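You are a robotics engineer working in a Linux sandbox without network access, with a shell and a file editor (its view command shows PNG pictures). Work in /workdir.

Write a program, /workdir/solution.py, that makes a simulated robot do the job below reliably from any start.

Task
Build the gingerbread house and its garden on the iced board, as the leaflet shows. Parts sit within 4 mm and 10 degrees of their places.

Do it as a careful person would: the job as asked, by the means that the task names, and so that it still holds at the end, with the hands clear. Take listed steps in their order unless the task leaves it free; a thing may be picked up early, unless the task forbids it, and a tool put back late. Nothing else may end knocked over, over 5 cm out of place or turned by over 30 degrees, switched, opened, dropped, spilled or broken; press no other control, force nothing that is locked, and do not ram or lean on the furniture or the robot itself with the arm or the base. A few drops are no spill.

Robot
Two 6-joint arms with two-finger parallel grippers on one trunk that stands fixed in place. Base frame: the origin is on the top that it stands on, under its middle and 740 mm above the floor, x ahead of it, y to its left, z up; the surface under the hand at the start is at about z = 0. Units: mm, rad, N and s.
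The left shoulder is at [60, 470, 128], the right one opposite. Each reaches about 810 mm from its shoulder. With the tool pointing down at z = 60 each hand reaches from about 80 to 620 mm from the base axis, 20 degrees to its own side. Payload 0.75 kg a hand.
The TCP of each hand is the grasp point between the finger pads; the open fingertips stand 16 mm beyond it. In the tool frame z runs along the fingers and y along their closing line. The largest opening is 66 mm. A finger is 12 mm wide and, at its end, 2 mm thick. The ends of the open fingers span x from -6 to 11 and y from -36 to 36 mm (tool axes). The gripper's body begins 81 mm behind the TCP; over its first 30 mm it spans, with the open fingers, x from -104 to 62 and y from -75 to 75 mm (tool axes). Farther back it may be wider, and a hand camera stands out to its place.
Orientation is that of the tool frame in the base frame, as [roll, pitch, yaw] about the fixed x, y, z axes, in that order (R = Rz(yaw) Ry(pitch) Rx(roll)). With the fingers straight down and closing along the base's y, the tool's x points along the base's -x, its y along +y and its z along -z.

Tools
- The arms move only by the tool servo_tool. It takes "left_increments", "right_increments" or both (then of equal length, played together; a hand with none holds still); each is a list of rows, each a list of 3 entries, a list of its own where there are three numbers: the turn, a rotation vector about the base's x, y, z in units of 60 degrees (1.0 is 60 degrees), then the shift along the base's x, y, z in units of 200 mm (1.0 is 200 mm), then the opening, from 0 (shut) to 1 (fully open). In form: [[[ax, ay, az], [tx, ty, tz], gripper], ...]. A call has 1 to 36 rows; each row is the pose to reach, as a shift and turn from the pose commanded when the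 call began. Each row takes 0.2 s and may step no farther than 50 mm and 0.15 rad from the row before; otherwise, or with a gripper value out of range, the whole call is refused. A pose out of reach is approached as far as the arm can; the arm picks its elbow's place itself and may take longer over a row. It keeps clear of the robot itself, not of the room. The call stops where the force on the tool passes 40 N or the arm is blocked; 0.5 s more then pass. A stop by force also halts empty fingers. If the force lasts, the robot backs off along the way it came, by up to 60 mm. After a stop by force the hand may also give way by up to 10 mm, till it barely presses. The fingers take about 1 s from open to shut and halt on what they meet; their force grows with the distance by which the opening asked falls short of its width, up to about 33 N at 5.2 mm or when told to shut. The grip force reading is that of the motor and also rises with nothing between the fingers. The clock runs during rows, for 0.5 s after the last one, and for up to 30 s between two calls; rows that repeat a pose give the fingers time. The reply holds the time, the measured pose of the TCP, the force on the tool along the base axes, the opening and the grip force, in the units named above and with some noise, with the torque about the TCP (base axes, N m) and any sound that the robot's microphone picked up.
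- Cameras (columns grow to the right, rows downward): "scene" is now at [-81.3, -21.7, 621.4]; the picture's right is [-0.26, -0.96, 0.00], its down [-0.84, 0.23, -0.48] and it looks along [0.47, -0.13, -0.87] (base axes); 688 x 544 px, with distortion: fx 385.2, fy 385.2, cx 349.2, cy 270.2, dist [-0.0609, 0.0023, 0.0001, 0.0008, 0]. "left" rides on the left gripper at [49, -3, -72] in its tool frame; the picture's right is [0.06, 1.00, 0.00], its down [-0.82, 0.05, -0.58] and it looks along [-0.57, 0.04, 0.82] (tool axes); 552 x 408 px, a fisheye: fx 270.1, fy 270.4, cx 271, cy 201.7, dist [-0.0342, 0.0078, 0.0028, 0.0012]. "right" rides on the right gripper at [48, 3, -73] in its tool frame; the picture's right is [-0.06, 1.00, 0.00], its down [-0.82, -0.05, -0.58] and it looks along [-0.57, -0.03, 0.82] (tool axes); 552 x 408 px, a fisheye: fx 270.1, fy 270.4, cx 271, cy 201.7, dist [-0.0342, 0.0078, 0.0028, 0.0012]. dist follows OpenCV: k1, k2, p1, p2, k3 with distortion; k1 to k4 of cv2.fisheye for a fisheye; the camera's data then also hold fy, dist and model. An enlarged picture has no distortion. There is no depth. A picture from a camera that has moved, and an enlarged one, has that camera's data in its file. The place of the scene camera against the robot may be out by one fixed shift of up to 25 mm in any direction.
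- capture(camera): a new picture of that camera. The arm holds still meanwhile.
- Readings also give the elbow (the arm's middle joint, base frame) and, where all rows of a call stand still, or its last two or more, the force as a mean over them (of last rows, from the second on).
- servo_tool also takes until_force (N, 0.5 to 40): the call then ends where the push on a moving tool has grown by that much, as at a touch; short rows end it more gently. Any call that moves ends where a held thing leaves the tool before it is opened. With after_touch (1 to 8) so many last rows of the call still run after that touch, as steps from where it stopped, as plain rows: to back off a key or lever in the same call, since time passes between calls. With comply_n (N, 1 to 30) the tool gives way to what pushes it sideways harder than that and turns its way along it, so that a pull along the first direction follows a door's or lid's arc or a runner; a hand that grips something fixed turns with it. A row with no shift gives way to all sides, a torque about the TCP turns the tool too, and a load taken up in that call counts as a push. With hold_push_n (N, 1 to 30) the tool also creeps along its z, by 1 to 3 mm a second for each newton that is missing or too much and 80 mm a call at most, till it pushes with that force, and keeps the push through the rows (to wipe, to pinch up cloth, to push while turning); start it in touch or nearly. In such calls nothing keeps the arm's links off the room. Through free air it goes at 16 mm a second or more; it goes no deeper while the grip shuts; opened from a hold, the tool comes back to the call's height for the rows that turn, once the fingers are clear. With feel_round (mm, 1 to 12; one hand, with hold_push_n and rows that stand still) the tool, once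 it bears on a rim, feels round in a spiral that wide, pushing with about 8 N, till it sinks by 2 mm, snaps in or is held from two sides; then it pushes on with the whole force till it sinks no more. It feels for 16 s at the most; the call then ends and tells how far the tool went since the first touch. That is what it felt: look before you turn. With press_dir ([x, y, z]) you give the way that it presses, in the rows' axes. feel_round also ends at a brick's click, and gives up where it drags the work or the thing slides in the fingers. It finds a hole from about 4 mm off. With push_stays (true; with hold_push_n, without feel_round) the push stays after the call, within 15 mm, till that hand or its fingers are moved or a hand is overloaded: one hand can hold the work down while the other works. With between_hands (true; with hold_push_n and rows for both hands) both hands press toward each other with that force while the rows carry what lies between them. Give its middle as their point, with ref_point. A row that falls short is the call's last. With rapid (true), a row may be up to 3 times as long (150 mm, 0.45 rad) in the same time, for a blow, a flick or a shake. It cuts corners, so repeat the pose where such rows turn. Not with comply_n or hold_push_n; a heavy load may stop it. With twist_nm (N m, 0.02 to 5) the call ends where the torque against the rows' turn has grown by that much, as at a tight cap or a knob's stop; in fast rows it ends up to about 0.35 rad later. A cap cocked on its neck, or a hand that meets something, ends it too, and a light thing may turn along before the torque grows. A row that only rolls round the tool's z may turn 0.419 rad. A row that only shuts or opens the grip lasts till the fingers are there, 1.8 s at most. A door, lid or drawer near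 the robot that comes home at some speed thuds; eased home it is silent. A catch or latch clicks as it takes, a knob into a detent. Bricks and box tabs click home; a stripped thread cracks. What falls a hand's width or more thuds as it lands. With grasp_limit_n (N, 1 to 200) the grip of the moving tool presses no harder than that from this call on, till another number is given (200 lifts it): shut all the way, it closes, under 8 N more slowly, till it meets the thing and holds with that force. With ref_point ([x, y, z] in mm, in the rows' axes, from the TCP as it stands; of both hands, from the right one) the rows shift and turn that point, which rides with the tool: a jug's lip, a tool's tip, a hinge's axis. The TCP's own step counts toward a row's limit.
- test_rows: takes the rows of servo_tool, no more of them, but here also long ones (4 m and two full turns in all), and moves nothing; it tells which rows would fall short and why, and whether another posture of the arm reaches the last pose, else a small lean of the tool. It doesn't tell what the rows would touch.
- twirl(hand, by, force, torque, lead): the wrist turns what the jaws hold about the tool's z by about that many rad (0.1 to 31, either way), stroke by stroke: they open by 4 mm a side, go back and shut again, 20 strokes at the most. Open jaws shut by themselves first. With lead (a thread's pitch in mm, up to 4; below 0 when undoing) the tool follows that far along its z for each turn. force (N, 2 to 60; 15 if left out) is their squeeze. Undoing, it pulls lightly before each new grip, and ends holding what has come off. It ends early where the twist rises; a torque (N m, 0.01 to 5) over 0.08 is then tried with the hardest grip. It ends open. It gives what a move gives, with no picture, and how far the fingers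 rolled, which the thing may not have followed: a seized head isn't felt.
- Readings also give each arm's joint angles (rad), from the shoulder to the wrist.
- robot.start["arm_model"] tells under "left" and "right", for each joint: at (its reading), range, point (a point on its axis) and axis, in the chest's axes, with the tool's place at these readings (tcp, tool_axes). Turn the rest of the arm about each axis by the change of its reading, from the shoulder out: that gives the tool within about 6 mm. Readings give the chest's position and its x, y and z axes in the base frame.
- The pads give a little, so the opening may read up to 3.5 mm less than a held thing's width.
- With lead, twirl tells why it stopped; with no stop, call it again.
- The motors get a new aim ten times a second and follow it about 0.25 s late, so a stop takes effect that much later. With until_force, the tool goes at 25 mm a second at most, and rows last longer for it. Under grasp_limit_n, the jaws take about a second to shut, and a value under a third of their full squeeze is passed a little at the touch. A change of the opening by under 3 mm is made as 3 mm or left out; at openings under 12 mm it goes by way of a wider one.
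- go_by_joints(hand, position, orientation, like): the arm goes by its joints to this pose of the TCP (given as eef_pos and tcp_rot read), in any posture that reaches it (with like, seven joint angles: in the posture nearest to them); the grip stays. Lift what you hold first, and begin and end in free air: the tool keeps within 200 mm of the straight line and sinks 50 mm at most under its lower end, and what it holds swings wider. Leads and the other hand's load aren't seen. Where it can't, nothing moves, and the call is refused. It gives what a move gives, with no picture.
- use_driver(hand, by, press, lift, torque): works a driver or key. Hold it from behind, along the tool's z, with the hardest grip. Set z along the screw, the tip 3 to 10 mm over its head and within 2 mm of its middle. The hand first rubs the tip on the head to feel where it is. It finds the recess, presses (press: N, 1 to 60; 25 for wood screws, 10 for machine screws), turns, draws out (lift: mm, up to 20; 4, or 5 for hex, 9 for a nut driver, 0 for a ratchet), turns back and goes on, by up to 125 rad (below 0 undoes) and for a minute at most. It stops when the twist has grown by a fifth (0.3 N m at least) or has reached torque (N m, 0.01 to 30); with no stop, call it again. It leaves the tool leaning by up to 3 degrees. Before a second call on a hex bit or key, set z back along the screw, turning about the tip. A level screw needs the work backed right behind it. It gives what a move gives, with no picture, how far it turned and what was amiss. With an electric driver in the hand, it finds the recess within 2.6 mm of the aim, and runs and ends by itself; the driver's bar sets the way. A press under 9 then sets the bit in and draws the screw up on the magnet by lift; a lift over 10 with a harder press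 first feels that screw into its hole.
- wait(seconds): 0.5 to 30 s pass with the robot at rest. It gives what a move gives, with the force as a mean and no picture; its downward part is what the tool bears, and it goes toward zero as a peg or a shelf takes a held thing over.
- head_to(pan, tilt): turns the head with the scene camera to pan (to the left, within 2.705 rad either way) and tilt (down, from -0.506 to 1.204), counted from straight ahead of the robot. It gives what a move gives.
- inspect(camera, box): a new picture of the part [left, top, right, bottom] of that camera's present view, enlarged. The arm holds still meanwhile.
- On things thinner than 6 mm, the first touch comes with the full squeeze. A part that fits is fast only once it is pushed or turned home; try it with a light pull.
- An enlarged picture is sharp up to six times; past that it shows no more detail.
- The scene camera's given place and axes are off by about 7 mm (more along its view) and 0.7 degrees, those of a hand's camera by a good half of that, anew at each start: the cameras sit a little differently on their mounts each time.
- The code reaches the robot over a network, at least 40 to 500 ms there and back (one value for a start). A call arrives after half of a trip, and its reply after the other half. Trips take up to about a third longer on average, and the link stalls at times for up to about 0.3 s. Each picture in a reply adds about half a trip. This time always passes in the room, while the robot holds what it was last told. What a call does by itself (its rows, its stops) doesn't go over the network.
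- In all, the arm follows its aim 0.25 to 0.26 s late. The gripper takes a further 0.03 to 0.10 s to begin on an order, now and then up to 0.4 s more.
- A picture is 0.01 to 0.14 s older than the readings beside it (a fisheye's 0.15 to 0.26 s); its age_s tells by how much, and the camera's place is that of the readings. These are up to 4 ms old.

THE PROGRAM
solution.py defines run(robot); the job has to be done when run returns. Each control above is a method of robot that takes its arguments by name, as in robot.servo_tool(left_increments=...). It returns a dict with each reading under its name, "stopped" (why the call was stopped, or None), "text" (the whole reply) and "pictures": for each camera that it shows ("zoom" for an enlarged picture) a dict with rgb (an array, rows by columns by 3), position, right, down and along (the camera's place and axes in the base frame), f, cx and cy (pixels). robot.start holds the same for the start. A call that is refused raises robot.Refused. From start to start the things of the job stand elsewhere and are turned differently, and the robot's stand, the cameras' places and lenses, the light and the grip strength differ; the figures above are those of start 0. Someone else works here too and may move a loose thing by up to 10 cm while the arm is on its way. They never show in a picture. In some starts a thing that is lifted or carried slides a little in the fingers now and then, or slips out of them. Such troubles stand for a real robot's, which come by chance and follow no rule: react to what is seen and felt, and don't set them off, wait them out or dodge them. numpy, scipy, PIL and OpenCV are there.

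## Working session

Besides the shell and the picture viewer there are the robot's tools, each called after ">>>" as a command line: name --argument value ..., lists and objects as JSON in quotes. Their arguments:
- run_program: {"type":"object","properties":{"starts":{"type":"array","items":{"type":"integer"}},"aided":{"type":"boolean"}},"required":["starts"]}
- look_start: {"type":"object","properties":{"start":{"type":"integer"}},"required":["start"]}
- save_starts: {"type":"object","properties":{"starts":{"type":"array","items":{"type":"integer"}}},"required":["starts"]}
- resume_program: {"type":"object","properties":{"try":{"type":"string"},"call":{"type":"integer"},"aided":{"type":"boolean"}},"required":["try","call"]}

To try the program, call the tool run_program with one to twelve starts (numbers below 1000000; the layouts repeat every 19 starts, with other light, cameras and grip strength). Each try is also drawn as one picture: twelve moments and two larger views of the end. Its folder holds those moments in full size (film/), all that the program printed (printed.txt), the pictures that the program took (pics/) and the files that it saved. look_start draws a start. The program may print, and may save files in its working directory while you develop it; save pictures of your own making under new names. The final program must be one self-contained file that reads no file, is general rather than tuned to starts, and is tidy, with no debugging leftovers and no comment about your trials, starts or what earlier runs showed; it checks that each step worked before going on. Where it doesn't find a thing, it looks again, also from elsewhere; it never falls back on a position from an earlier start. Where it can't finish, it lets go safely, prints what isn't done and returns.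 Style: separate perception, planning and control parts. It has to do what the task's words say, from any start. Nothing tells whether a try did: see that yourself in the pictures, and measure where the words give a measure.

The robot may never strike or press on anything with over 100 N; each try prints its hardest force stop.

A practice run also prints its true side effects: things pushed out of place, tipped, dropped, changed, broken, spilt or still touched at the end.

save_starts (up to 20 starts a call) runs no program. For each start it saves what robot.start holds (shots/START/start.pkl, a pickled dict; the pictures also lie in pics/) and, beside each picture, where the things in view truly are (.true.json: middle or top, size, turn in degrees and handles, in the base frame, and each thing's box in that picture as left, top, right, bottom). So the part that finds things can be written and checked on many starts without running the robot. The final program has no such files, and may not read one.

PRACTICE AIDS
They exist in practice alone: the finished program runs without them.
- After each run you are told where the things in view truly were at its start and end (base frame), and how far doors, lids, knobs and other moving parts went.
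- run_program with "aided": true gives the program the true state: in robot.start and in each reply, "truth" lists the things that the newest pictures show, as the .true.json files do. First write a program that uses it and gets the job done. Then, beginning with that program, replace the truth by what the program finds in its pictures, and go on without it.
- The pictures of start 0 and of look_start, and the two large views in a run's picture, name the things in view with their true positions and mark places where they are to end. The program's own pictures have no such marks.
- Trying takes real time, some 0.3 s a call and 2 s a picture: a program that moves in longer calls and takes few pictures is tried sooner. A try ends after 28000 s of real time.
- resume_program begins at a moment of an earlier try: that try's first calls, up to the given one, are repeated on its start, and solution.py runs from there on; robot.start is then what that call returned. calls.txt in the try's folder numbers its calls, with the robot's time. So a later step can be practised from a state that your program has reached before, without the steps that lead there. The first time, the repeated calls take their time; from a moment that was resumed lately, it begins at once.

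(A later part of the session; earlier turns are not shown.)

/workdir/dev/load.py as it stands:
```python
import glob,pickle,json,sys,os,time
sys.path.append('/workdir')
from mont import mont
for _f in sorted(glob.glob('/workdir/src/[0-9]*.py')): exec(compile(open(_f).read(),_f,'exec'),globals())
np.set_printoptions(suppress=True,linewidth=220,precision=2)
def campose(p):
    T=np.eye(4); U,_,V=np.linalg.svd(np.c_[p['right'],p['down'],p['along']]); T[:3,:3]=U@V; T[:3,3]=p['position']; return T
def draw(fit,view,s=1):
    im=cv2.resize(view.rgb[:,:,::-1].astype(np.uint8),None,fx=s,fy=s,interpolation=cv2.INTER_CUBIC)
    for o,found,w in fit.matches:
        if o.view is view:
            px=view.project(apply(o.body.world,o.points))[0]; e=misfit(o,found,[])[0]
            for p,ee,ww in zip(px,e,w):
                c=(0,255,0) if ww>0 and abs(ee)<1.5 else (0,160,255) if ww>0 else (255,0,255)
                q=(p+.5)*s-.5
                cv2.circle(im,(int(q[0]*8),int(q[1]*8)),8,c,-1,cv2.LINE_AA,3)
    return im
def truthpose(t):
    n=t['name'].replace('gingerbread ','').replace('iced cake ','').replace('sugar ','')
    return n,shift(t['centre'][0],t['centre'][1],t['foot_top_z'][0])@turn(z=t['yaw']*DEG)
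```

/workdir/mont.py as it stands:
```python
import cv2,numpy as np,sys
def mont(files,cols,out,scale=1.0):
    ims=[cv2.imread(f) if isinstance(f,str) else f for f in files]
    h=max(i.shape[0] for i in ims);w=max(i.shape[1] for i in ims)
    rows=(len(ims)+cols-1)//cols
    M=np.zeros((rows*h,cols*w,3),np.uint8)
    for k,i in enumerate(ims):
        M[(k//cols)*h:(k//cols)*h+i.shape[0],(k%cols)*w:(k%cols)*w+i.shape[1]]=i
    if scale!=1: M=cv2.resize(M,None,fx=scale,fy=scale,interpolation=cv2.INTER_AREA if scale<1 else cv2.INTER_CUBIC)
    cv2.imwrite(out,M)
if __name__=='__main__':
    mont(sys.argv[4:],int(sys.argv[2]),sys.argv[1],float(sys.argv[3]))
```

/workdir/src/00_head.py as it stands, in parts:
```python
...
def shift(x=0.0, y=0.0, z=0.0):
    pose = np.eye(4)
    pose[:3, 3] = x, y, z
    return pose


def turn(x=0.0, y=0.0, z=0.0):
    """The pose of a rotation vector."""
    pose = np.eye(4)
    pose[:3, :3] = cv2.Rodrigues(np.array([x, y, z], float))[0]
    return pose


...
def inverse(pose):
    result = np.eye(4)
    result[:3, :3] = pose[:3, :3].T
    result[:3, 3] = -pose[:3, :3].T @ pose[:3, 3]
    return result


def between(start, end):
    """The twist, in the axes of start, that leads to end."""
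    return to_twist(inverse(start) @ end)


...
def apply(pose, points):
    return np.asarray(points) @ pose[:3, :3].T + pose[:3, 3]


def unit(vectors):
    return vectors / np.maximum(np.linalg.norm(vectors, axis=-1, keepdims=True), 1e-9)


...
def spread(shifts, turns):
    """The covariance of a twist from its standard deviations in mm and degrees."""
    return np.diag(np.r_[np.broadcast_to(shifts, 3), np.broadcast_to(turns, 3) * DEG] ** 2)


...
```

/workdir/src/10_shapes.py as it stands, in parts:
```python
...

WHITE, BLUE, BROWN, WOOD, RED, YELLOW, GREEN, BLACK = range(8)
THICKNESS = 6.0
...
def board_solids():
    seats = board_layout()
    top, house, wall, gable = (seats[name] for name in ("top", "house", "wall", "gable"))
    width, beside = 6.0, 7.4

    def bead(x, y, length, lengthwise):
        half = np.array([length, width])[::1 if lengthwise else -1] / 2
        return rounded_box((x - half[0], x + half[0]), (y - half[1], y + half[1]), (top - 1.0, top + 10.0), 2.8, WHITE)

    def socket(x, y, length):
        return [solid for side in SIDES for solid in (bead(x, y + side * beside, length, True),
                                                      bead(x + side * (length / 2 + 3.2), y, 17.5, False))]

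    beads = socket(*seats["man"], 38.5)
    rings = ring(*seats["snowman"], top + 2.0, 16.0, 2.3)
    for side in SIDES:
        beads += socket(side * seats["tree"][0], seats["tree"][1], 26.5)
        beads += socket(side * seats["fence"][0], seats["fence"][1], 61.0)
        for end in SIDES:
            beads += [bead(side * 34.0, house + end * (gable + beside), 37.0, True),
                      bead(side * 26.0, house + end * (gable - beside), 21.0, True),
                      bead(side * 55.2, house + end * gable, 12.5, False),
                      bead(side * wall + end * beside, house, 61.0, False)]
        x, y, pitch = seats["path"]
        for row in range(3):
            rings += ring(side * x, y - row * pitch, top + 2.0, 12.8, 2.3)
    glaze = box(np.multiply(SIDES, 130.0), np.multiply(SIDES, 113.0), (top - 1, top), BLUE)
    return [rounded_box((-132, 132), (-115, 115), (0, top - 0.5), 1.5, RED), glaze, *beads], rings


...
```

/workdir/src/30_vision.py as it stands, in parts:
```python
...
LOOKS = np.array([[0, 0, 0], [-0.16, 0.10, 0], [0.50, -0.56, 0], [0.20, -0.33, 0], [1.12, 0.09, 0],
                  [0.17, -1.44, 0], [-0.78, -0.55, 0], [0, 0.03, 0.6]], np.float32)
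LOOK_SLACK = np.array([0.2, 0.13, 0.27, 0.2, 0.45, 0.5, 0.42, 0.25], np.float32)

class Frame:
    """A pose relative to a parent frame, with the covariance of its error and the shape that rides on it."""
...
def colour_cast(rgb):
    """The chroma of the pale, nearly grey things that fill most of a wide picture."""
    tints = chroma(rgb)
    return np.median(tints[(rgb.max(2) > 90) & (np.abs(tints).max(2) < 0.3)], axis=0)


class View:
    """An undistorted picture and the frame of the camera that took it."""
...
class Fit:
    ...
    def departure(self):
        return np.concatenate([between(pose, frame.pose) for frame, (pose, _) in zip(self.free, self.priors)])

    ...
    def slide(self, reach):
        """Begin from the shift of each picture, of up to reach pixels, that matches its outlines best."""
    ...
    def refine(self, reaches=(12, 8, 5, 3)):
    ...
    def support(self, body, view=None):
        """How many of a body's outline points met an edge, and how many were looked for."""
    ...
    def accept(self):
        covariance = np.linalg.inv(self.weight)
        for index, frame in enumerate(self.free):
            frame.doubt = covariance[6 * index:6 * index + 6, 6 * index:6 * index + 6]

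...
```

View /workdir/v/a.png

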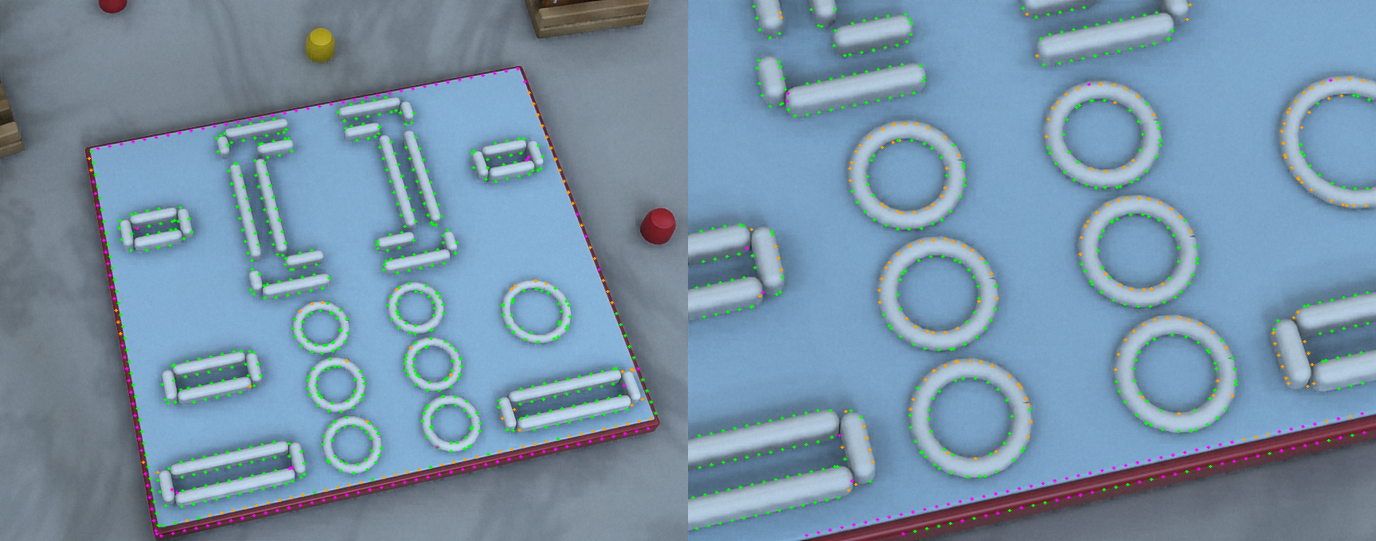

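```bash
cd /workdir/src; python3 - <<'E'
s=open('10_shapes.py').read()
s=s.replace("YELLOW, GREEN, BLACK = range(8)","YELLOW, GREEN, BLACK, CRIMSON = range(9)").replace("(0, top - 0.5), 1.5, RED)","(0, top - 0.5), 1.5, CRIMSON)")
open('10_shapes.py','w').write(s)
s=open('30_vision.py').read()
s=s.replace("[0, 0.03, 0.6]], np","[0, 0.03, 0.6], [0.75, 0.13, 0]], np").replace("0.42, 0.25], np","0.42, 0.25, 0.42], np")
open('30_vision.py','w').write(s)
E
cat > 20_kinematics.py <<'E'


# ======================================================================================================================
# The arm's kinematics. Joints: waist, shoulder, elbow, forearm roll, wrist pitch, wrist roll.
# ======================================================================================================================

UPPER_ARM, FOREARM, TOOL = np.array([60.0, 0.0, 300.0]), 300.0, 200.0
JOINT_LOW = np.array([-2.9, -1.7, 0.50, -2.9, 0.25, -2.95])
JOINT_HIGH = np.array([2.9, 1.15, 3.0, 2.9, 2.1, 2.95])
TOOL_DOWN = turn(y=np.pi)


def about(axis, angles):
    """Rotation matrices about y (axis 1) or z (axis 2)."""
    i, j = (axis + 1) % 3, (axis + 2) % 3
    matrices = np.zeros((*np.shape(angles), 3, 3))
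    matrices[..., axis, axis] = 1
    matrices[..., i, i] = matrices[..., j, j] = np.cos(angles)
    matrices[..., j, i] = np.sin(angles)
    matrices[..., i, j] = -np.sin(angles)
    return matrices


class Linkage:
    """The nominal arm. Its methods take one set of joint angles or one pose, or an array of them."""

    def __init__(self, shoulder):
        self.shoulder = np.array(shoulder, float)

    def links(self, joints):
        """The joints' axes, the elbow, the wrist and the tool's pose."""
        waist = about(2, joints[..., 0])
        upper = waist @ about(1, joints[..., 1])
        fore = upper @ about(1, joints[..., 2])
        rolled = fore @ about(2, joints[..., 3])
        tool = np.zeros((*joints.shape[:-1], 4, 4))
        tool[..., :3, :3] = rolled @ about(1, joints[..., 4]) @ about(2, joints[..., 5])
        elbow = self.shoulder + upper @ UPPER_ARM
        wrist = elbow + FOREARM * fore[..., 2]
        tool[..., :3, 3], tool[..., 3, 3] = wrist + TOOL * tool[..., :3, 2], 1
        axes = np.stack([waist[..., 2], upper[..., 1], fore[..., 1], fore[..., 2], rolled[..., 1], tool[..., :3, 2]], -2)
        return axes, elbow, wrist, tool

    def tool(self, joints):
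        return self.links(joints)[3]

    def jacobian(self, joints):
        """The tool's twist, in its own axes, for each joint's turn."""
        axes, elbow, wrist, tool = self.links(joints)
        levers = tool[:3, 3] - np.array([self.shoulder, self.shoulder, elbow, wrist, wrist, wrist])
        return np.c_[np.cross(axes, levers) @ tool[:3, :3], axes @ tool[:3, :3]].T

    def loads(self, joints):
        """The weight that each joint bears, as a share of the most that it can come to."""
        axes, elbow, wrist, tool = self.links(joints)
        hand = wrist + 70 * tool[:3, 2] - 8 * tool[:3, 0]
        masses = [(0.8, (self.shoulder + 2 * elbow) / 3, 2), (0.85, (elbow + wrist) / 2, 3), (0.85, hand, 6)]
        pivots = [self.shoulder, self.shoulder, elbow, wrist, wrist, wrist]
        torques = [sum(mass * np.cross(UP, place - pivot) @ axis for mass, place, joint_count in masses
                       if joint < joint_count) for joint, (axis, pivot) in enumerate(zip(axes, pivots))]
        return np.array(torques) / [1, 1100, 440, 60, 60, 60]

    def joints(self, tool):
        """The joint angles for a tool pose, with the elbow up and the wrist pitched forward."""
        reach = tool[..., :3, 3] - TOOL * tool[..., :3, 2] - self.shoulder
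        upper, lean = np.linalg.norm(UPPER_ARM), np.arctan2(UPPER_ARM[0], UPPER_ARM[2])
        bend = np.arccos(np.clip(((reach ** 2).sum(-1) - upper ** 2 - FOREARM ** 2) / (2 * upper * FOREARM), -1, 1))
        waist = np.arctan2(reach[..., 1], reach[..., 0])
        shoulder = (np.arctan2(np.hypot(reach[..., 0], reach[..., 1]), reach[..., 2]) - lean
                    - np.arctan2(FOREARM * np.sin(bend), upper + FOREARM * np.cos(bend)))
        rest = about(1, -shoulder - bend - lean) @ about(2, -waist) @ tool[..., :3, :3]
        return np.stack([waist, shoulder, bend + lean, np.arctan2(rest[..., 1, 2], rest[..., 0, 2]),
                         np.arccos(np.clip(rest[..., 2, 2], -1, 1)), np.arctan2(rest[..., 2, 1], -rest[..., 2, 0])], -1)


def joint_room(joints):
    """How far the joint that is nearest to a limit is from it; below zero the pose is out of reach."""
    return np.minimum(joints - JOINT_LOW, JOINT_HIGH - joints).min(-1)
E
cd ..; cat > dev/probe.py <<'E'
import pickle,time
LOG=[]
LK={'left':Linkage([60,470,128]),'right':Linkage([60,-470,128])}
class P0:
    def __init__(s,robot):
        s.r=robot; s.last=robot.start; s.g={'left':1.,'right':1.}; s.q={}
        LOG.append(('start',{},robot.start,{}))
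        for h in LK: s.anchor(h,s.read(h))
    def anchor(s,h,T):
        s.q[h]=LK[h].joints(T)
        s.call('go_by_joints',hand=h,position=T[:3,3].tolist(),orientation=Rotation.from_matrix(T[:3,:3]).as_euler('xyz').tolist())
    def read(s,h):
        T=shift(*s.last[h+'_eef_pos']); T[:3,:3]=Rotation.from_euler('xyz',s.last[h+'_tcp_rot']).as_matrix(); return T
    def call(s,name,tag=None,**k):
        r=getattr(s.r,name)(**k)
        if 'left_eef_pos' in r: s.last=r
        LOG.append((name,dict(k,tag=tag),r,dict(s.q))); return r
    def rows(s,h,Ts):
        T0=LK[h].tool(s.q[h])
        return [[(Rotation.from_matrix(T[:3,:3]@T0[:3,:3].T).as_rotvec()/(60*DEG)).tolist(),((T[:3,3]-T0[:3,3])/200).tolist(),s.g[h]] for T in Ts]
    def go(s,h,T,g=None,hold=1,step=40):
        if g is not None: s.g[h]=g
        q=LK[h].joints(T)
        if joint_room(q)<0: print('unreachable',h,T[:3,3],q); return False
        A=LK[h].tool(np.linspace(s.q[h],q,41)); d=np.array([between(a,b) for a,b in zip(A,A[1:])])
        n=int(40*max(np.linalg.norm(d[:,:3],axis=1).max()/step,np.linalg.norm(d[:,3:],axis=1).max()/.13))+1
        Q=np.r_[np.linspace(s.q[h],q,n+1)[1:],[q]*hold]
        for i in range(0,len(Q),20):
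            rows=s.rows(h,LK[h].tool(Q[i:i+20])); s.q[h]=Q[i:i+20][-1]
            r=s.call('servo_tool',**{h+'_increments':rows})
            if 'out of reach' in r['text'] or r['stopped']:
                print([l for l in r['text'].split('\n') if 'out of reach' in l],r['stopped'],T[:3,3]); s.anchor(h,s.read(h)); return False
        return True
    def zoom(s,p,half,tag):
        c=s.r.start['pictures']['scene']
        d=np.array(p)-c['position']; x=d@c['right']/(d@c['along']); y=d@c['down']/(d@c['along']); r2=x*x+y*y; k=1+c['dist'][0]*r2+c['dist'][1]*r2*r2
        u=c['cx']+c['f']*x*k; v=c['cy']+c['f']*y*k; w=half*c['f']/(d@c['along'])
        return s.call('inspect',tag=tag,camera='scene',box=[max(0,int(u-w*1.27)),max(0,int(v-w)),min(688,int(u+w*1.27)),min(544,int(v+w))])
    def hand(s,h,tag,box=(130,20,420,230)):
        return s.call('inspect',tag=tag,camera=h,box=list(box))
def run(robot):
    a=P0(robot)
    try: main(robot,a)
    finally: pickle.dump(LOG,open('log.pkl','wb'))
E
cat src/00* src/20* dev/probe.py > solution.py; cat >> solution.py <<'E'
def main(robot,a):
    rng=np.random.default_rng(1)
    T=robot.start['truth']
    B=np.array(T[0]['centre'],float)
    a.go('left',shift(300,400,250)@TOOL_DOWN); a.go('right',shift(300,-450,250)@TOOL_DOWN)
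    a.zoom(B,140,'board')
    for t in T[1:]:
        if not any(x in t['name'] for x in('wall','fence')) or t is T[3]: a.zoom(t['centre'],max(t['size'])*.5+35,t['name'])
    a.go('left',shift(300,100,250)@TOOL_DOWN)
    for P in ([280,0,260],[200,0,200],[100,0,100],[60,0,250]):
      for R in (turn(y=-.9),turn()):
        r=a.call('test_rows',left_increments=a.rows('left',[shift(*P)@R@TOOL_DOWN])); print(P,r['text'],list(r))
    for h,sg in (('left',1),('right',-1)):
        n=0
        while n<22:
            P=B+[rng.uniform(-90,110),rng.uniform(-100,100),rng.uniform(45,160)]
            d=unit(np.r_[(P-LK[h].shoulder)[:2],0]); tl=rng.uniform(0,1.0); az=np.arctan2(d[1],d[0])+rng.uniform(-1,1)
            Tt=shift(*P)@turn(z=az)@turn(y=-tl)@turn(z=rng.uniform(-np.pi,np.pi))@TOOL_DOWN
            cam=apply(Tt,[49,0,-72]); ray=Tt[:3,:3]@[-.45,0,.89]
            if ray[2]>-.45: continue
            hit=cam-ray*(cam[2]-12)/ray[2]
            body=apply(Tt,[[x,y,-81] for x in(-104,62) for y in(-75,75)])
            if joint_room(LK[h].joints(Tt))<0 or np.abs(hit-B)[:2].max()>80 or body[:,2].min()<125: continue
            up=shift(z=max(0,170-P[2]))@Tt
            if joint_room(LK[h].joints(up))<0: continue
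            n+=1
            if a.go(h,up,g=rng.choice([.1,.3,.6,1.])) and a.go(h,Tt):
                a.hand(h,'board')
            a.go(h,up)
            if n%2==0: a.hand(h,'board')
        for t in T[1:]:
            if sg*t['centre'][1]<0 or t is T[3] or t is T[1]: continue
            P=np.array(t['centre'][:2]+[t['foot_top_z'][1]+45]); P[2]=max(P[2],150 if any(x in t['name'] for x in('wall','gable','fence','tree','d man')) else 70)
            m=0
            for _ in range(200):
                d=unit(np.r_[(P-LK[h].shoulder)[:2],0]); az=np.arctan2(d[1],d[0])+rng.uniform(-1,1)
                Tt=shift(*P)@turn(z=az)@turn(y=-rng.uniform(0,.4))@turn(z=rng.uniform(-1.6,1.6))@TOOL_DOWN
                up=shift(z=max(0,170-P[2]))@Tt
                if joint_room(LK[h].joints(Tt))<0 or joint_room(LK[h].joints(up))<0: continue
                if a.go(h,up,g=1.) and a.go(h,Tt): a.hand(h,t['name'])
                a.go(h,up); m+=1
                if m==2: break
        a.go(h,shift(300,sg*400,250)@TOOL_DOWN)
E
```

```text
(no output)
```

>>> run_program --starts '[14,4]' --aided true

```text
start 14: the program ran to its end; ended at 490 s after 346 calls; force stops 0; side effects: none; picture: runs/007_start14/film.png
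truly, at the start (base frame, mm): iced cake board middle [313.0, -98.0, 11.0], turned -87.0 degrees; window gable middle [452.0, 150.0, 62.0], turned -84.0 degrees; door gable middle [410.0, 145.0, 62.0], turned -84.0 degrees; gingerbread wall middle [327.0, 136.0, 40.0], turned -84.0 degrees; gingerbread wall middle [368.0, 141.0, 40.0], turned -84.0 degrees; gingerbread roof middle [205.0, 157.0, 10.0], turned 109.0 degrees; gingerbread roof middle [199.0, 307.0, 10.0], turned -177.0 degrees; gingerbread chimney middle [345.0, 245.0, 20.0], turned -146.0 degrees; gingerbread tree middle [410.0, -285.0, 50.0], turned -90.0 degrees; gingerbread tree middle [452.0, -285.0, 50.0], turned -90.0 degrees; gingerbread man middle [368.0, -285.0, 44.0], turned -90.0 degrees; sugar snowman middle [220.0, -350.0, 24.0], turned 44.0 degrees; gingerbread fence middle [284.0, -285.0, 29.0], turned -90.0 degrees; gingerbread fence middle [326.0, -285.0, 29.0], turned -90.0 degrees; red gumdrop middle [109.0, -21.0, 9.0], turned -95.0 degrees; red gumdrop middle [502.0, -328.0, 9.0], turned 136.0 degrees
truly, at the end (base frame, mm): iced cake board middle [313.0, -98.0, 11.0], turned -87.0 degrees; window gable middle [452.0, 150.0, 62.0], turned -84.0 degrees; door gable middle [410.0, 145.0, 62.0], turned -84.0 degrees; gingerbread wall middle [327.0, 136.0, 40.0], turned -84.0 degrees; gingerbread wall middle [368.0, 141.0, 40.0], turned -84.0 degrees; gingerbread roof middle [205.0, 157.0, 10.0], turned 109.0 degrees; gingerbread roof middle [199.0, 307.0, 10.0], turned -177.0 degrees; gingerbread chimney middle [345.0, 245.0, 20.0], turned -146.0 degrees; gingerbread tree middle [410.0, -285.0, 50.0], turned -90.0 degrees; gingerbread tree middle [452.0, -285.0, 50.0],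 turned -90.0 degrees; gingerbread man middle [368.0, -285.0, 44.0], turned -90.0 degrees; sugar snowman middle [220.0, -350.0, 24.0], turned 44.0 degrees; gingerbread fence middle [284.0, -285.0, 29.0], turned -90.0 degrees; gingerbread fence middle [326.0, -285.0, 29.0], turned -90.0 degrees; red gumdrop middle [109.0, -21.0, 9.0], turned -95.0 degrees; red gumdrop middle [502.0, -328.0, 9.0], turned 136.0 degrees
27, 0.367, -0.297] rad about the base axes) ['stopped', 'text', 'left hand would fall short', 'truth', 'pictures']
[280, 0, 260] left hand would fall short: row 1 (row 1: the arm is stretched; short by 12.0 mm and 0.0 rad; no clear posture reaches the last pose from here; it does with the tool turned by [-0.524, 0.0, 0.0] rad about the base axes) ['stopped', 'text', 'left hand would fall short', 'truth', 'pictures']
[200, 0, 200] left hand would fall short: row 1 (row 1: the arm would meet the robot's body; short by 73.0 mm and 0.436 rad; no clear posture reaches the last pose from here) ['stopped', 'text', 'left hand would fall short', 'truth', 'pictures']
[200, 0, 200] every row is in reach ['stopped', 'text', 'every row is in reach', 'truth', 'pictures']
[100, 0, 100] left hand would fall short: row 1 (row 1: the arm would meet the robot's body; short by 167.0 mm and 0.559 rad; no clear posture reaches the last pose from here) ['stopped', 'text', 'left hand would fall short', 'truth', 'pictures']
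[100, 0, 100] left hand would fall short: row 1 (row 1: the arm would meet the robot's body; short by 86.0 mm and 0.0 rad; no clear posture reaches the last pose from here; it does with the tool turned by [-0.367, 0.367, 0.0] rad about the base axes) ['stopped', 'text', 'left hand would fall short', 'truth', 'pictures']
[60, 0, 250] left hand would fall short: row 1 (row 1: the arm would meet the robot's body; short by 169.0 mm and 0.593 rad; no clear posture reaches the last pose from here) ['stopped', 'text', 'left hand would fall short', 'truth', 'pictures']
[60, 0, 250] left hand would fall short: row 1 (row 1: the arm would meet the robot's body; short by 110.0 mm and 0.0 rad; no clear posture reaches the last pose from here) ['stopped', 'text', 'left hand would fall short', 'truth', 'pictures']
["right hand out of reach, approached as far as the arm can: row 11 (row 11: the arm would meet the robot's body; short by 35.0 mm and 0.14 rad)"] None [109. -21. 170.]
["right hand out of reach, approached as far as the arm can: row 1 (row 1: the arm would meet the robot's body; short by 33.0 mm and 0.122 rad)"] None [109. -21. 170.]
["right hand out of reach, approached as far as the arm can: row 1 (row 1: the arm would meet the robot's body; short by 33.0 mm and 0.122 rad)"] None [109. -21. 170.]
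["right hand out of reach, approached as far as the arm can: row 1 (row 1: the arm would meet the robot's body; short by 33.0 mm and 0.122 rad)"] None [109. -21. 170.]

start 4: the program ran to its end; ended at 510 s after 346 calls; force stops 0; side effects: none; picture: runs/007_start4/film.png
truly, at the start (base frame, mm): iced cake board middle [358.0, -37.0, 11.0], turned -89.0 degrees; window gable middle [490.0, 249.0, 62.0], turned -76.0 degrees; door gable middle [449.0, 239.0, 62.0], turned -76.0 degrees; gingerbread wall middle [367.0, 218.0, 40.0], turned -76.0 degrees; gingerbread wall middle [408.0, 229.0, 40.0], turned -76.0 degrees; gingerbread roof middle [128.0, 112.0, 10.0], turned -178.0 degrees; gingerbread roof middle [136.0, 300.0, 10.0], turned 150.0 degrees; gingerbread chimney middle [295.0, 199.0, 20.0], turned -1.0 degrees; gingerbread tree middle [460.0, -235.0, 50.0], turned -90.0 degrees; gingerbread tree middle [502.0, -235.0, 50.0], turned -90.0 degrees; gingerbread man middle [418.0, -235.0, 44.0], turned -90.0 degrees; sugar snowman middle [152.0, -325.0, 24.0], turned 146.0 degrees; gingerbread fence middle [334.0, -235.0, 29.0], turned -90.0 degrees; gingerbread fence middle [376.0, -235.0, 29.0], turned -90.0 degrees; red gumdrop middle [389.0, -391.0, 9.0], turned -17.0 degrees; red gumdrop middle [426.0, -330.0, 9.0], turned 17.0 degrees
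truly, at the end (base frame, mm): iced cake board middle [358.0, -37.0, 11.0], turned -89.0 degrees; window gable middle [490.0, 249.0, 62.0], turned -76.0 degrees; door gable middle [449.0, 239.0, 62.0], turned -76.0 degrees; gingerbread wall middle [367.0, 218.0, 40.0], turned -76.0 degrees; gingerbread wall middle [408.0, 229.0, 40.0], turned -76.0 degrees; gingerbread roof middle [128.0, 112.0, 10.0], turned -178.0 degrees; gingerbread roof middle [136.0, 300.0, 10.0], turned 150.0 degrees; gingerbread chimney middle [295.0, 199.0, 20.0], turned -1.0 degrees; gingerbread tree middle [460.0, -235.0, 50.0], turned -90.0 degrees; gingerbread tree middle [502.0, -235.0, 50.0], turned -90.0 degrees; gingerbread man middle [418.0, -235.0, 44.0], turned -90.0 degrees; sugar snowman middle [152.0, -325.0, 24.0], turned 146.0 degrees; gingerbread fence middle [334.0, -235.0, 29.0], turned -90.0 degrees; gingerbread fence middle [376.0, -235.0, 29.0], turned -90.0 degrees; red gumdrop middle [389.0, -391.0, 9.0], turned -17.0 degrees; red gumdrop middle [426.0, -330.0, 9.0], turned 17.0 degrees
[280, 0, 260] left hand would fall short: row 1 (row 1: the arm would meet the robot's body; short by 28.0 mm and 0.244 rad; no clear posture reaches the last pose from here; it does with the tool turned by [-0.227, 0.367, -0.297] rad about the base axes) ['stopped', 'text', 'left hand would fall short', 'truth', 'pictures']
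[280, 0, 260] left hand would fall short: row 1 (row 1: the arm is stretched; short by 13.0 mm and 0.0 rad; no clear posture reaches the last pose from here; it does with the tool turned by [-0.524, 0.0, 0.0] rad about the base axes) ['stopped', 'text', 'left hand would fall short', 'truth', 'pictures']
[200, 0, 200] left hand would fall short: row 1 (row 1: the arm would meet the robot's body; short by 73.0 mm and 0.436 rad; no clear posture reaches the last pose from here) ['stopped', 'text', 'left hand would fall short', 'truth', 'pictures']
[200, 0, 200] every row is in reach ['stopped', 'text', 'every row is in reach', 'truth', 'pictures']
[100, 0, 100] left hand would fall short: row 1 (row 1: the arm would meet the robot's body; short by 166.0 mm and 0.559 rad; no clear posture reaches the last pose from here) ['stopped', 'text', 'left hand would fall short', 'truth', 'pictures']
[100, 0, 100] left hand would fall short: row 1 (row 1: the arm would meet the robot's body; short by 85.0 mm and 0.0 rad; no clear posture reaches the last pose from here; it does with the tool turned by [-0.367, 0.367, 0.0] rad about the base axes) ['stopped', 'text', 'left hand would fall short', 'truth', 'pictures']
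[60, 0, 250] left hand would fall short: row 1 (row 1: the arm would meet the robot's body; short by 170.0 mm and 0.593 rad; no clear posture reaches the last pose from here) ['stopped', 'text', 'left hand would fall short', 'truth', 'pictures']
[60, 0, 250] left hand would fall short: row 1 (row 1: the arm would meet the robot's body; short by 108.0 mm and 0.0 rad; no clear posture reaches the last pose from here) ['stopped', 'text', 'left hand would fall short', 'truth', 'pictures']
["left hand out of reach, approached as far as the arm can: row 9 (row 9: the arm would meet the robot's body; short by 5.0 mm and 0.017 rad)"] None [128. 112. 170.]
["left hand out of reach, approached as far as the arm can: row 1 (row 1: the arm would meet the robot's body; short by 9.0 mm and 0.035 rad)"] None [128. 112. 170.]
```

```bash
cd /workdir; ls -d runs/* | tail -2; cat runs/007*/printed.txt | cut -c1-400; echo; tail -n 12 runs/008*/printed.txt | cut -c1-300; df -h /workdir | tail -1; du -sh runs
```

```text
runs/007_start14
runs/007_start4
[280, 0, 260] left hand would fall short: row 1 (row 1: the arm would meet the robot's body; short by 29.0 mm and 0.262 rad; no clear posture reaches the last pose from here; it does with the tool turned by [-0.227, 0.367, -0.297] rad about the base axes) ['stopped', 'text', 'left hand would fall short', 'truth', 'pictures']
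[280, 0, 260] left hand would fall short: row 1 (row 1: the arm is stretched; short by 12.0 mm and 0.0 rad; no clear posture reaches the last pose from here; it does with the tool turned by [-0.524, 0.0, 0.0] rad about the base axes) ['stopped', 'text', 'left hand would fall short', 'truth', 'pictures']
[200, 0, 200] left hand would fall short: row 1 (row 1: the arm would meet the robot's body; short by 73.0 mm and 0.436 rad; no clear posture reaches the last pose from here) ['stopped', 'text', 'left hand would fall short', 'truth', 'pictures']
[200, 0, 200] every row is in reach ['stopped', 'text', 'every row is in reach', 'truth', 'pictures']
[100, 0, 100] left hand would fall short: row 1 (row 1: the arm would meet the robot's body; short by 167.0 mm and 0.559 rad; no clear posture reaches the last pose from here) ['stopped', 'text', 'left hand would fall short', 'truth', 'pictures']
[100, 0, 100] left hand would fall short: row 1 (row 1: the arm would meet the robot's body; short by 86.0 mm and 0.0 rad; no clear posture reaches the last pose from here; it does with the tool turned by [-0.367, 0.367, 0.0] rad about the base axes) ['stopped', 'text', 'left hand would fall short', 'truth', 'pictures']
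[60, 0, 250] left hand would fall short: row 1 (row 1: the arm would meet the robot's body; short by 169.0 mm and 0.593 rad; no clear posture reaches the last pose from here) ['stopped', 'text', 'left hand would fall short', 'truth', 'pictures']
[60, 0, 250] left hand would fall short: row 1 (row 1: the arm would meet the robot's body; short by 110.0 mm and 0.0 rad; no clear posture reaches the last pose from here) ['stopped', 'text', 'left hand would fall short', 'truth', 'pictures']
["right hand out of reach, approached as far as the arm can: row 11 (row 11: the arm would meet the robot's body; short by 35.0 mm and 0.14 rad)"] None [109. -21. 170.]
["right hand out of reach, approached as far as the arm can: row 1 (row 1: the arm would meet the robot's body; short by 33.0 mm and 0.122 rad)"] None [109. -21. 170.]
["right hand out of reach, approached as far as the arm can: row 1 (row 1: the arm would meet the robot's body; short by 33.0 mm and 0.122 rad)"] None [109. -21. 170.]
["right hand out of reach, approached as far as the arm can: row 1 (row 1: the arm would meet the robot's body; short by 33.0 mm and 0.122 rad)"] None [109. -21. 170.]
[280, 0, 260] left hand would fall short: row 1 (row 1: the arm would meet the robot's body; short by 28.0 mm and 0.244 rad; no clear posture reaches the last pose from here; it does with the tool turned by [-0.227, 0.367, -0.297] rad about the base axes) ['stopped', 'text', 'left hand would fall short', 'truth', 'pictures']
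[280, 0, 260] left hand would fall short: row 1 (row 1: the arm is stretched; short by 13.0 mm and 0.0 rad; no clear posture reaches the last pose from here; it does with the tool turned by [-0.524, 0.0, 0.0] rad about the base axes) ['stopped', 'text', 'left hand would fall short', 'truth', 'pictures']
[200, 0, 200] left hand would fall short: row 1 (row 1: the arm would meet the robot's body; short by 73.0 mm and 0.436 rad; no clear posture reaches the last pose from here) ['stopped', 'text', 'left hand would fall short', 'truth', 'pictures']
[200, 0, 200] every row is in reach ['stopped', 'text', 'every row is in reach', 'truth', 'pictures']
[100, 0, 100] left hand would fall short: row 1 (row 1: the arm would meet the robot's body; short by 166.0 mm and 0.559 rad; no clear posture reaches the last pose from here) ['stopped', 'text', 'left hand would fall short', 'truth', 'pictures']
[100, 0, 100] left hand would fall short: row 1 (row 1: the arm would meet the robot's body; short by 85.0 mm and 0.0 rad; no clear posture reaches the last pose from here; it does with the tool turned by [-0.367, 0.367, 0.0] rad about the base axes) ['stopped', 'text', 'left hand would fall short', 'truth', 'pictures']
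[60, 0, 250] left hand would fall short: row 1 (row 1: the arm would meet the robot's body; short by 170.0 mm and 0.593 rad; no clear posture reaches the last pose from here) ['stopped', 'text', 'left hand would fall short', 'truth', 'pictures']
[60, 0, 250] left hand would fall short: row 1 (row 1: the arm would meet the robot's body; short by 108.0 mm and 0.0 rad; no clear posture reaches the last pose from here) ['stopped', 'text', 'left hand would fall short', 'truth', 'pictures']
["left hand out of reach, approached as far as the arm can: row 9 (row 9: the arm would meet the robot's body; short by 5.0 mm and 0.017 rad)"] None [128. 112. 170.]
["left hand out of reach, approached as far as the arm can: row 1 (row 1: the arm would meet the robot's body; short by 9.0 mm and 0.035 rad)"] None [128. 112. 170.]

/dev/vda        252G  1.9G   80G   3% /
411M	runstail: cannot open 'runs/008*/printed.txt' for reading: No such file or directory
```

```bash
cd /workdir/dev; cat > survey.py <<'E'
from load import *
def rpose(r,h):
    T=shift(*r[h+'_eef_pos']); T[:3,:3]=Rotation.from_euler('xyz',r[h+'_tcp_rot']).as_matrix(); return T
def load_survey(f):
    L=pickle.load(open(f'../runs/{f}/log.pkl','rb')); st=L[0][2]
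    cast={c:colour_cast(st['pictures'][c]['rgb']) for c in('scene','left','right')}
    out=[];last=st
    for n,k,r,q in L:
        if 'left_eef_pos' in r: last=r
        if n=='inspect': out.append(dict(cam=k['camera'],tag=k['tag'],pic=r['pictures']['zoom'],last=last,q=q,cast=cast[k['camera']]))
    return st,out
if __name__=='__main__':
  R={}
  for f in ('007_start14','007_start4'):
    st,O=load_survey(f)
    board=Frame(truthpose(st['truth'][0])[1],None,SHAPES['board'])
    ims=[]
    for o in O:
        if o['tag']!='board': continue
        h=o['cam']; C=campose(o['pic'])
        if h=='scene': fr=Frame(C,spread(20,1)); cam=fr
        else:
            T=rpose(o['last'],h); fr=Frame(T,spread(10,3)); cam=Frame(inverse(T)@C,parent=fr)
        v=View(o['pic'],cam,o['cast'])
        fit=Fit([fr],[(v,[board])],[board]).slide(70).refine((20,12,8,5,3))
        d=fit.departure(); m,n=fit.support(board); o['fit']=cam.world; o['ok']=m>.55*n; fit.accept()
        print(h[0],m,n,fr.pose[:3,3]-fit.priors[0][0][:3,3],fr.pose[:3,:3]@d[3:]/DEG,np.sqrt(np.diag(fr.doubt))[:3]) if f=='007_start14' and len(ims)%3==0 else 0
        ims.append(draw(fit,v))
    print(f,sum(o.get('ok',0) for o in O),len(ims))
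    R[f]=[(o.get('fit'),o.get('ok')) for o in O]
  pickle.dump(R,open('surveyfit.pkl','wb'))
  mont(ims[1::8],5,'../v/a.png',.7)
E
python3 survey.py
```

```text
s 581 769 [-18.8   -7.71  12.95] [ 0.38 -1.41 -0.23] [1.6  1.34 0.64]
l 482 709 [-7.83 -2.85 10.23] [-0.01 -3.15 -3.07] [0.56 0.47 0.26]
l 432 672 [-4.64 -5.52 10.34] [-0.58 -4.16 -2.36] [0.58 0.54 0.23]
l 475 699 [-3.52 -2.61  9.02] [-0.9  -3.77 -2.44] [0.35 0.31 0.2 ]
l 438 702 [-4.79 -3.66  8.92] [-0.5  -3.57 -2.86] [0.57 0.6  0.24]
l 499 721 [-3.37 -3.5  10.29] [-0.61 -2.   -3.63] [0.29 0.27 0.2 ]
l 377 674 [-6.56 -4.1   8.48] [-0.48 -3.67 -3.23] [0.54 0.52 0.23]
l 550 769 [-3.19 -3.3   6.13] [-1.99 -3.31 -2.46] [0.31 0.43 0.33]
l 503 761 [-3.68 -2.62  5.17] [-2.37 -2.92 -2.89] [0.32 0.32 0.2 ]
l 372 779 [-2.17 -3.2   8.43] [-0.71 -0.39 -3.68] [0.41 0.32 0.19]
l 456 767 [-1.31  1.01  7.43] [-1.07 -1.16 -3.28] [0.68 0.58 0.37]
l 483 719 [-4.48 -4.41  7.21] [-1.45 -1.68 -3.72] [0.33 0.3  0.17]
r 453 682 [-5.43 -3.39 -2.05] [-0.64  0.6  -0.07] [0.6  0.48 0.39]
r 498 665 [ 1.12 -4.49  1.35] [-0.32  2.26 -0.41] [0.39 0.37 0.23]
r 498 676 [-1.92 -5.69  0.83] [-0.17  1.45  0.05] [0.31 0.3  0.17]
r 531 695 [ 0.32 -3.25  3.71] [0.38 2.24 0.18] [0.51 0.37 0.17]
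r 426 685 [ 3.21 -4.38  4.47] [1.69 1.57 0.77] [0.48 0.52 0.36]
r 498 722 [ 4.61 -2.21  3.73] [0.32 3.32 0.55] [0.36 0.36 0.18]
r 413 781 [  7.2 -12.   -0.4] [-0.3   3.29 -1.1 ] [0.65 0.75 0.43]
r 405 730 [ 0.11 -8.9   0.69] [0.7  2.79 0.4 ] [0.34 0.36 0.22]
r 495 723 [-6.62 -2.03  2.05] [-0.06  1.49  0.46] [0.38 0.53 0.41]
r 500 715 [-4.07 -1.45 -0.29] [-0.15  1.28  0.09] [0.51 0.55 0.41]
r 448 709 [-7.52 -3.55  2.12] [0.21 1.37 0.26] [0.49 0.41 0.18]
007_start14 51 67
007_start4 47 67
```

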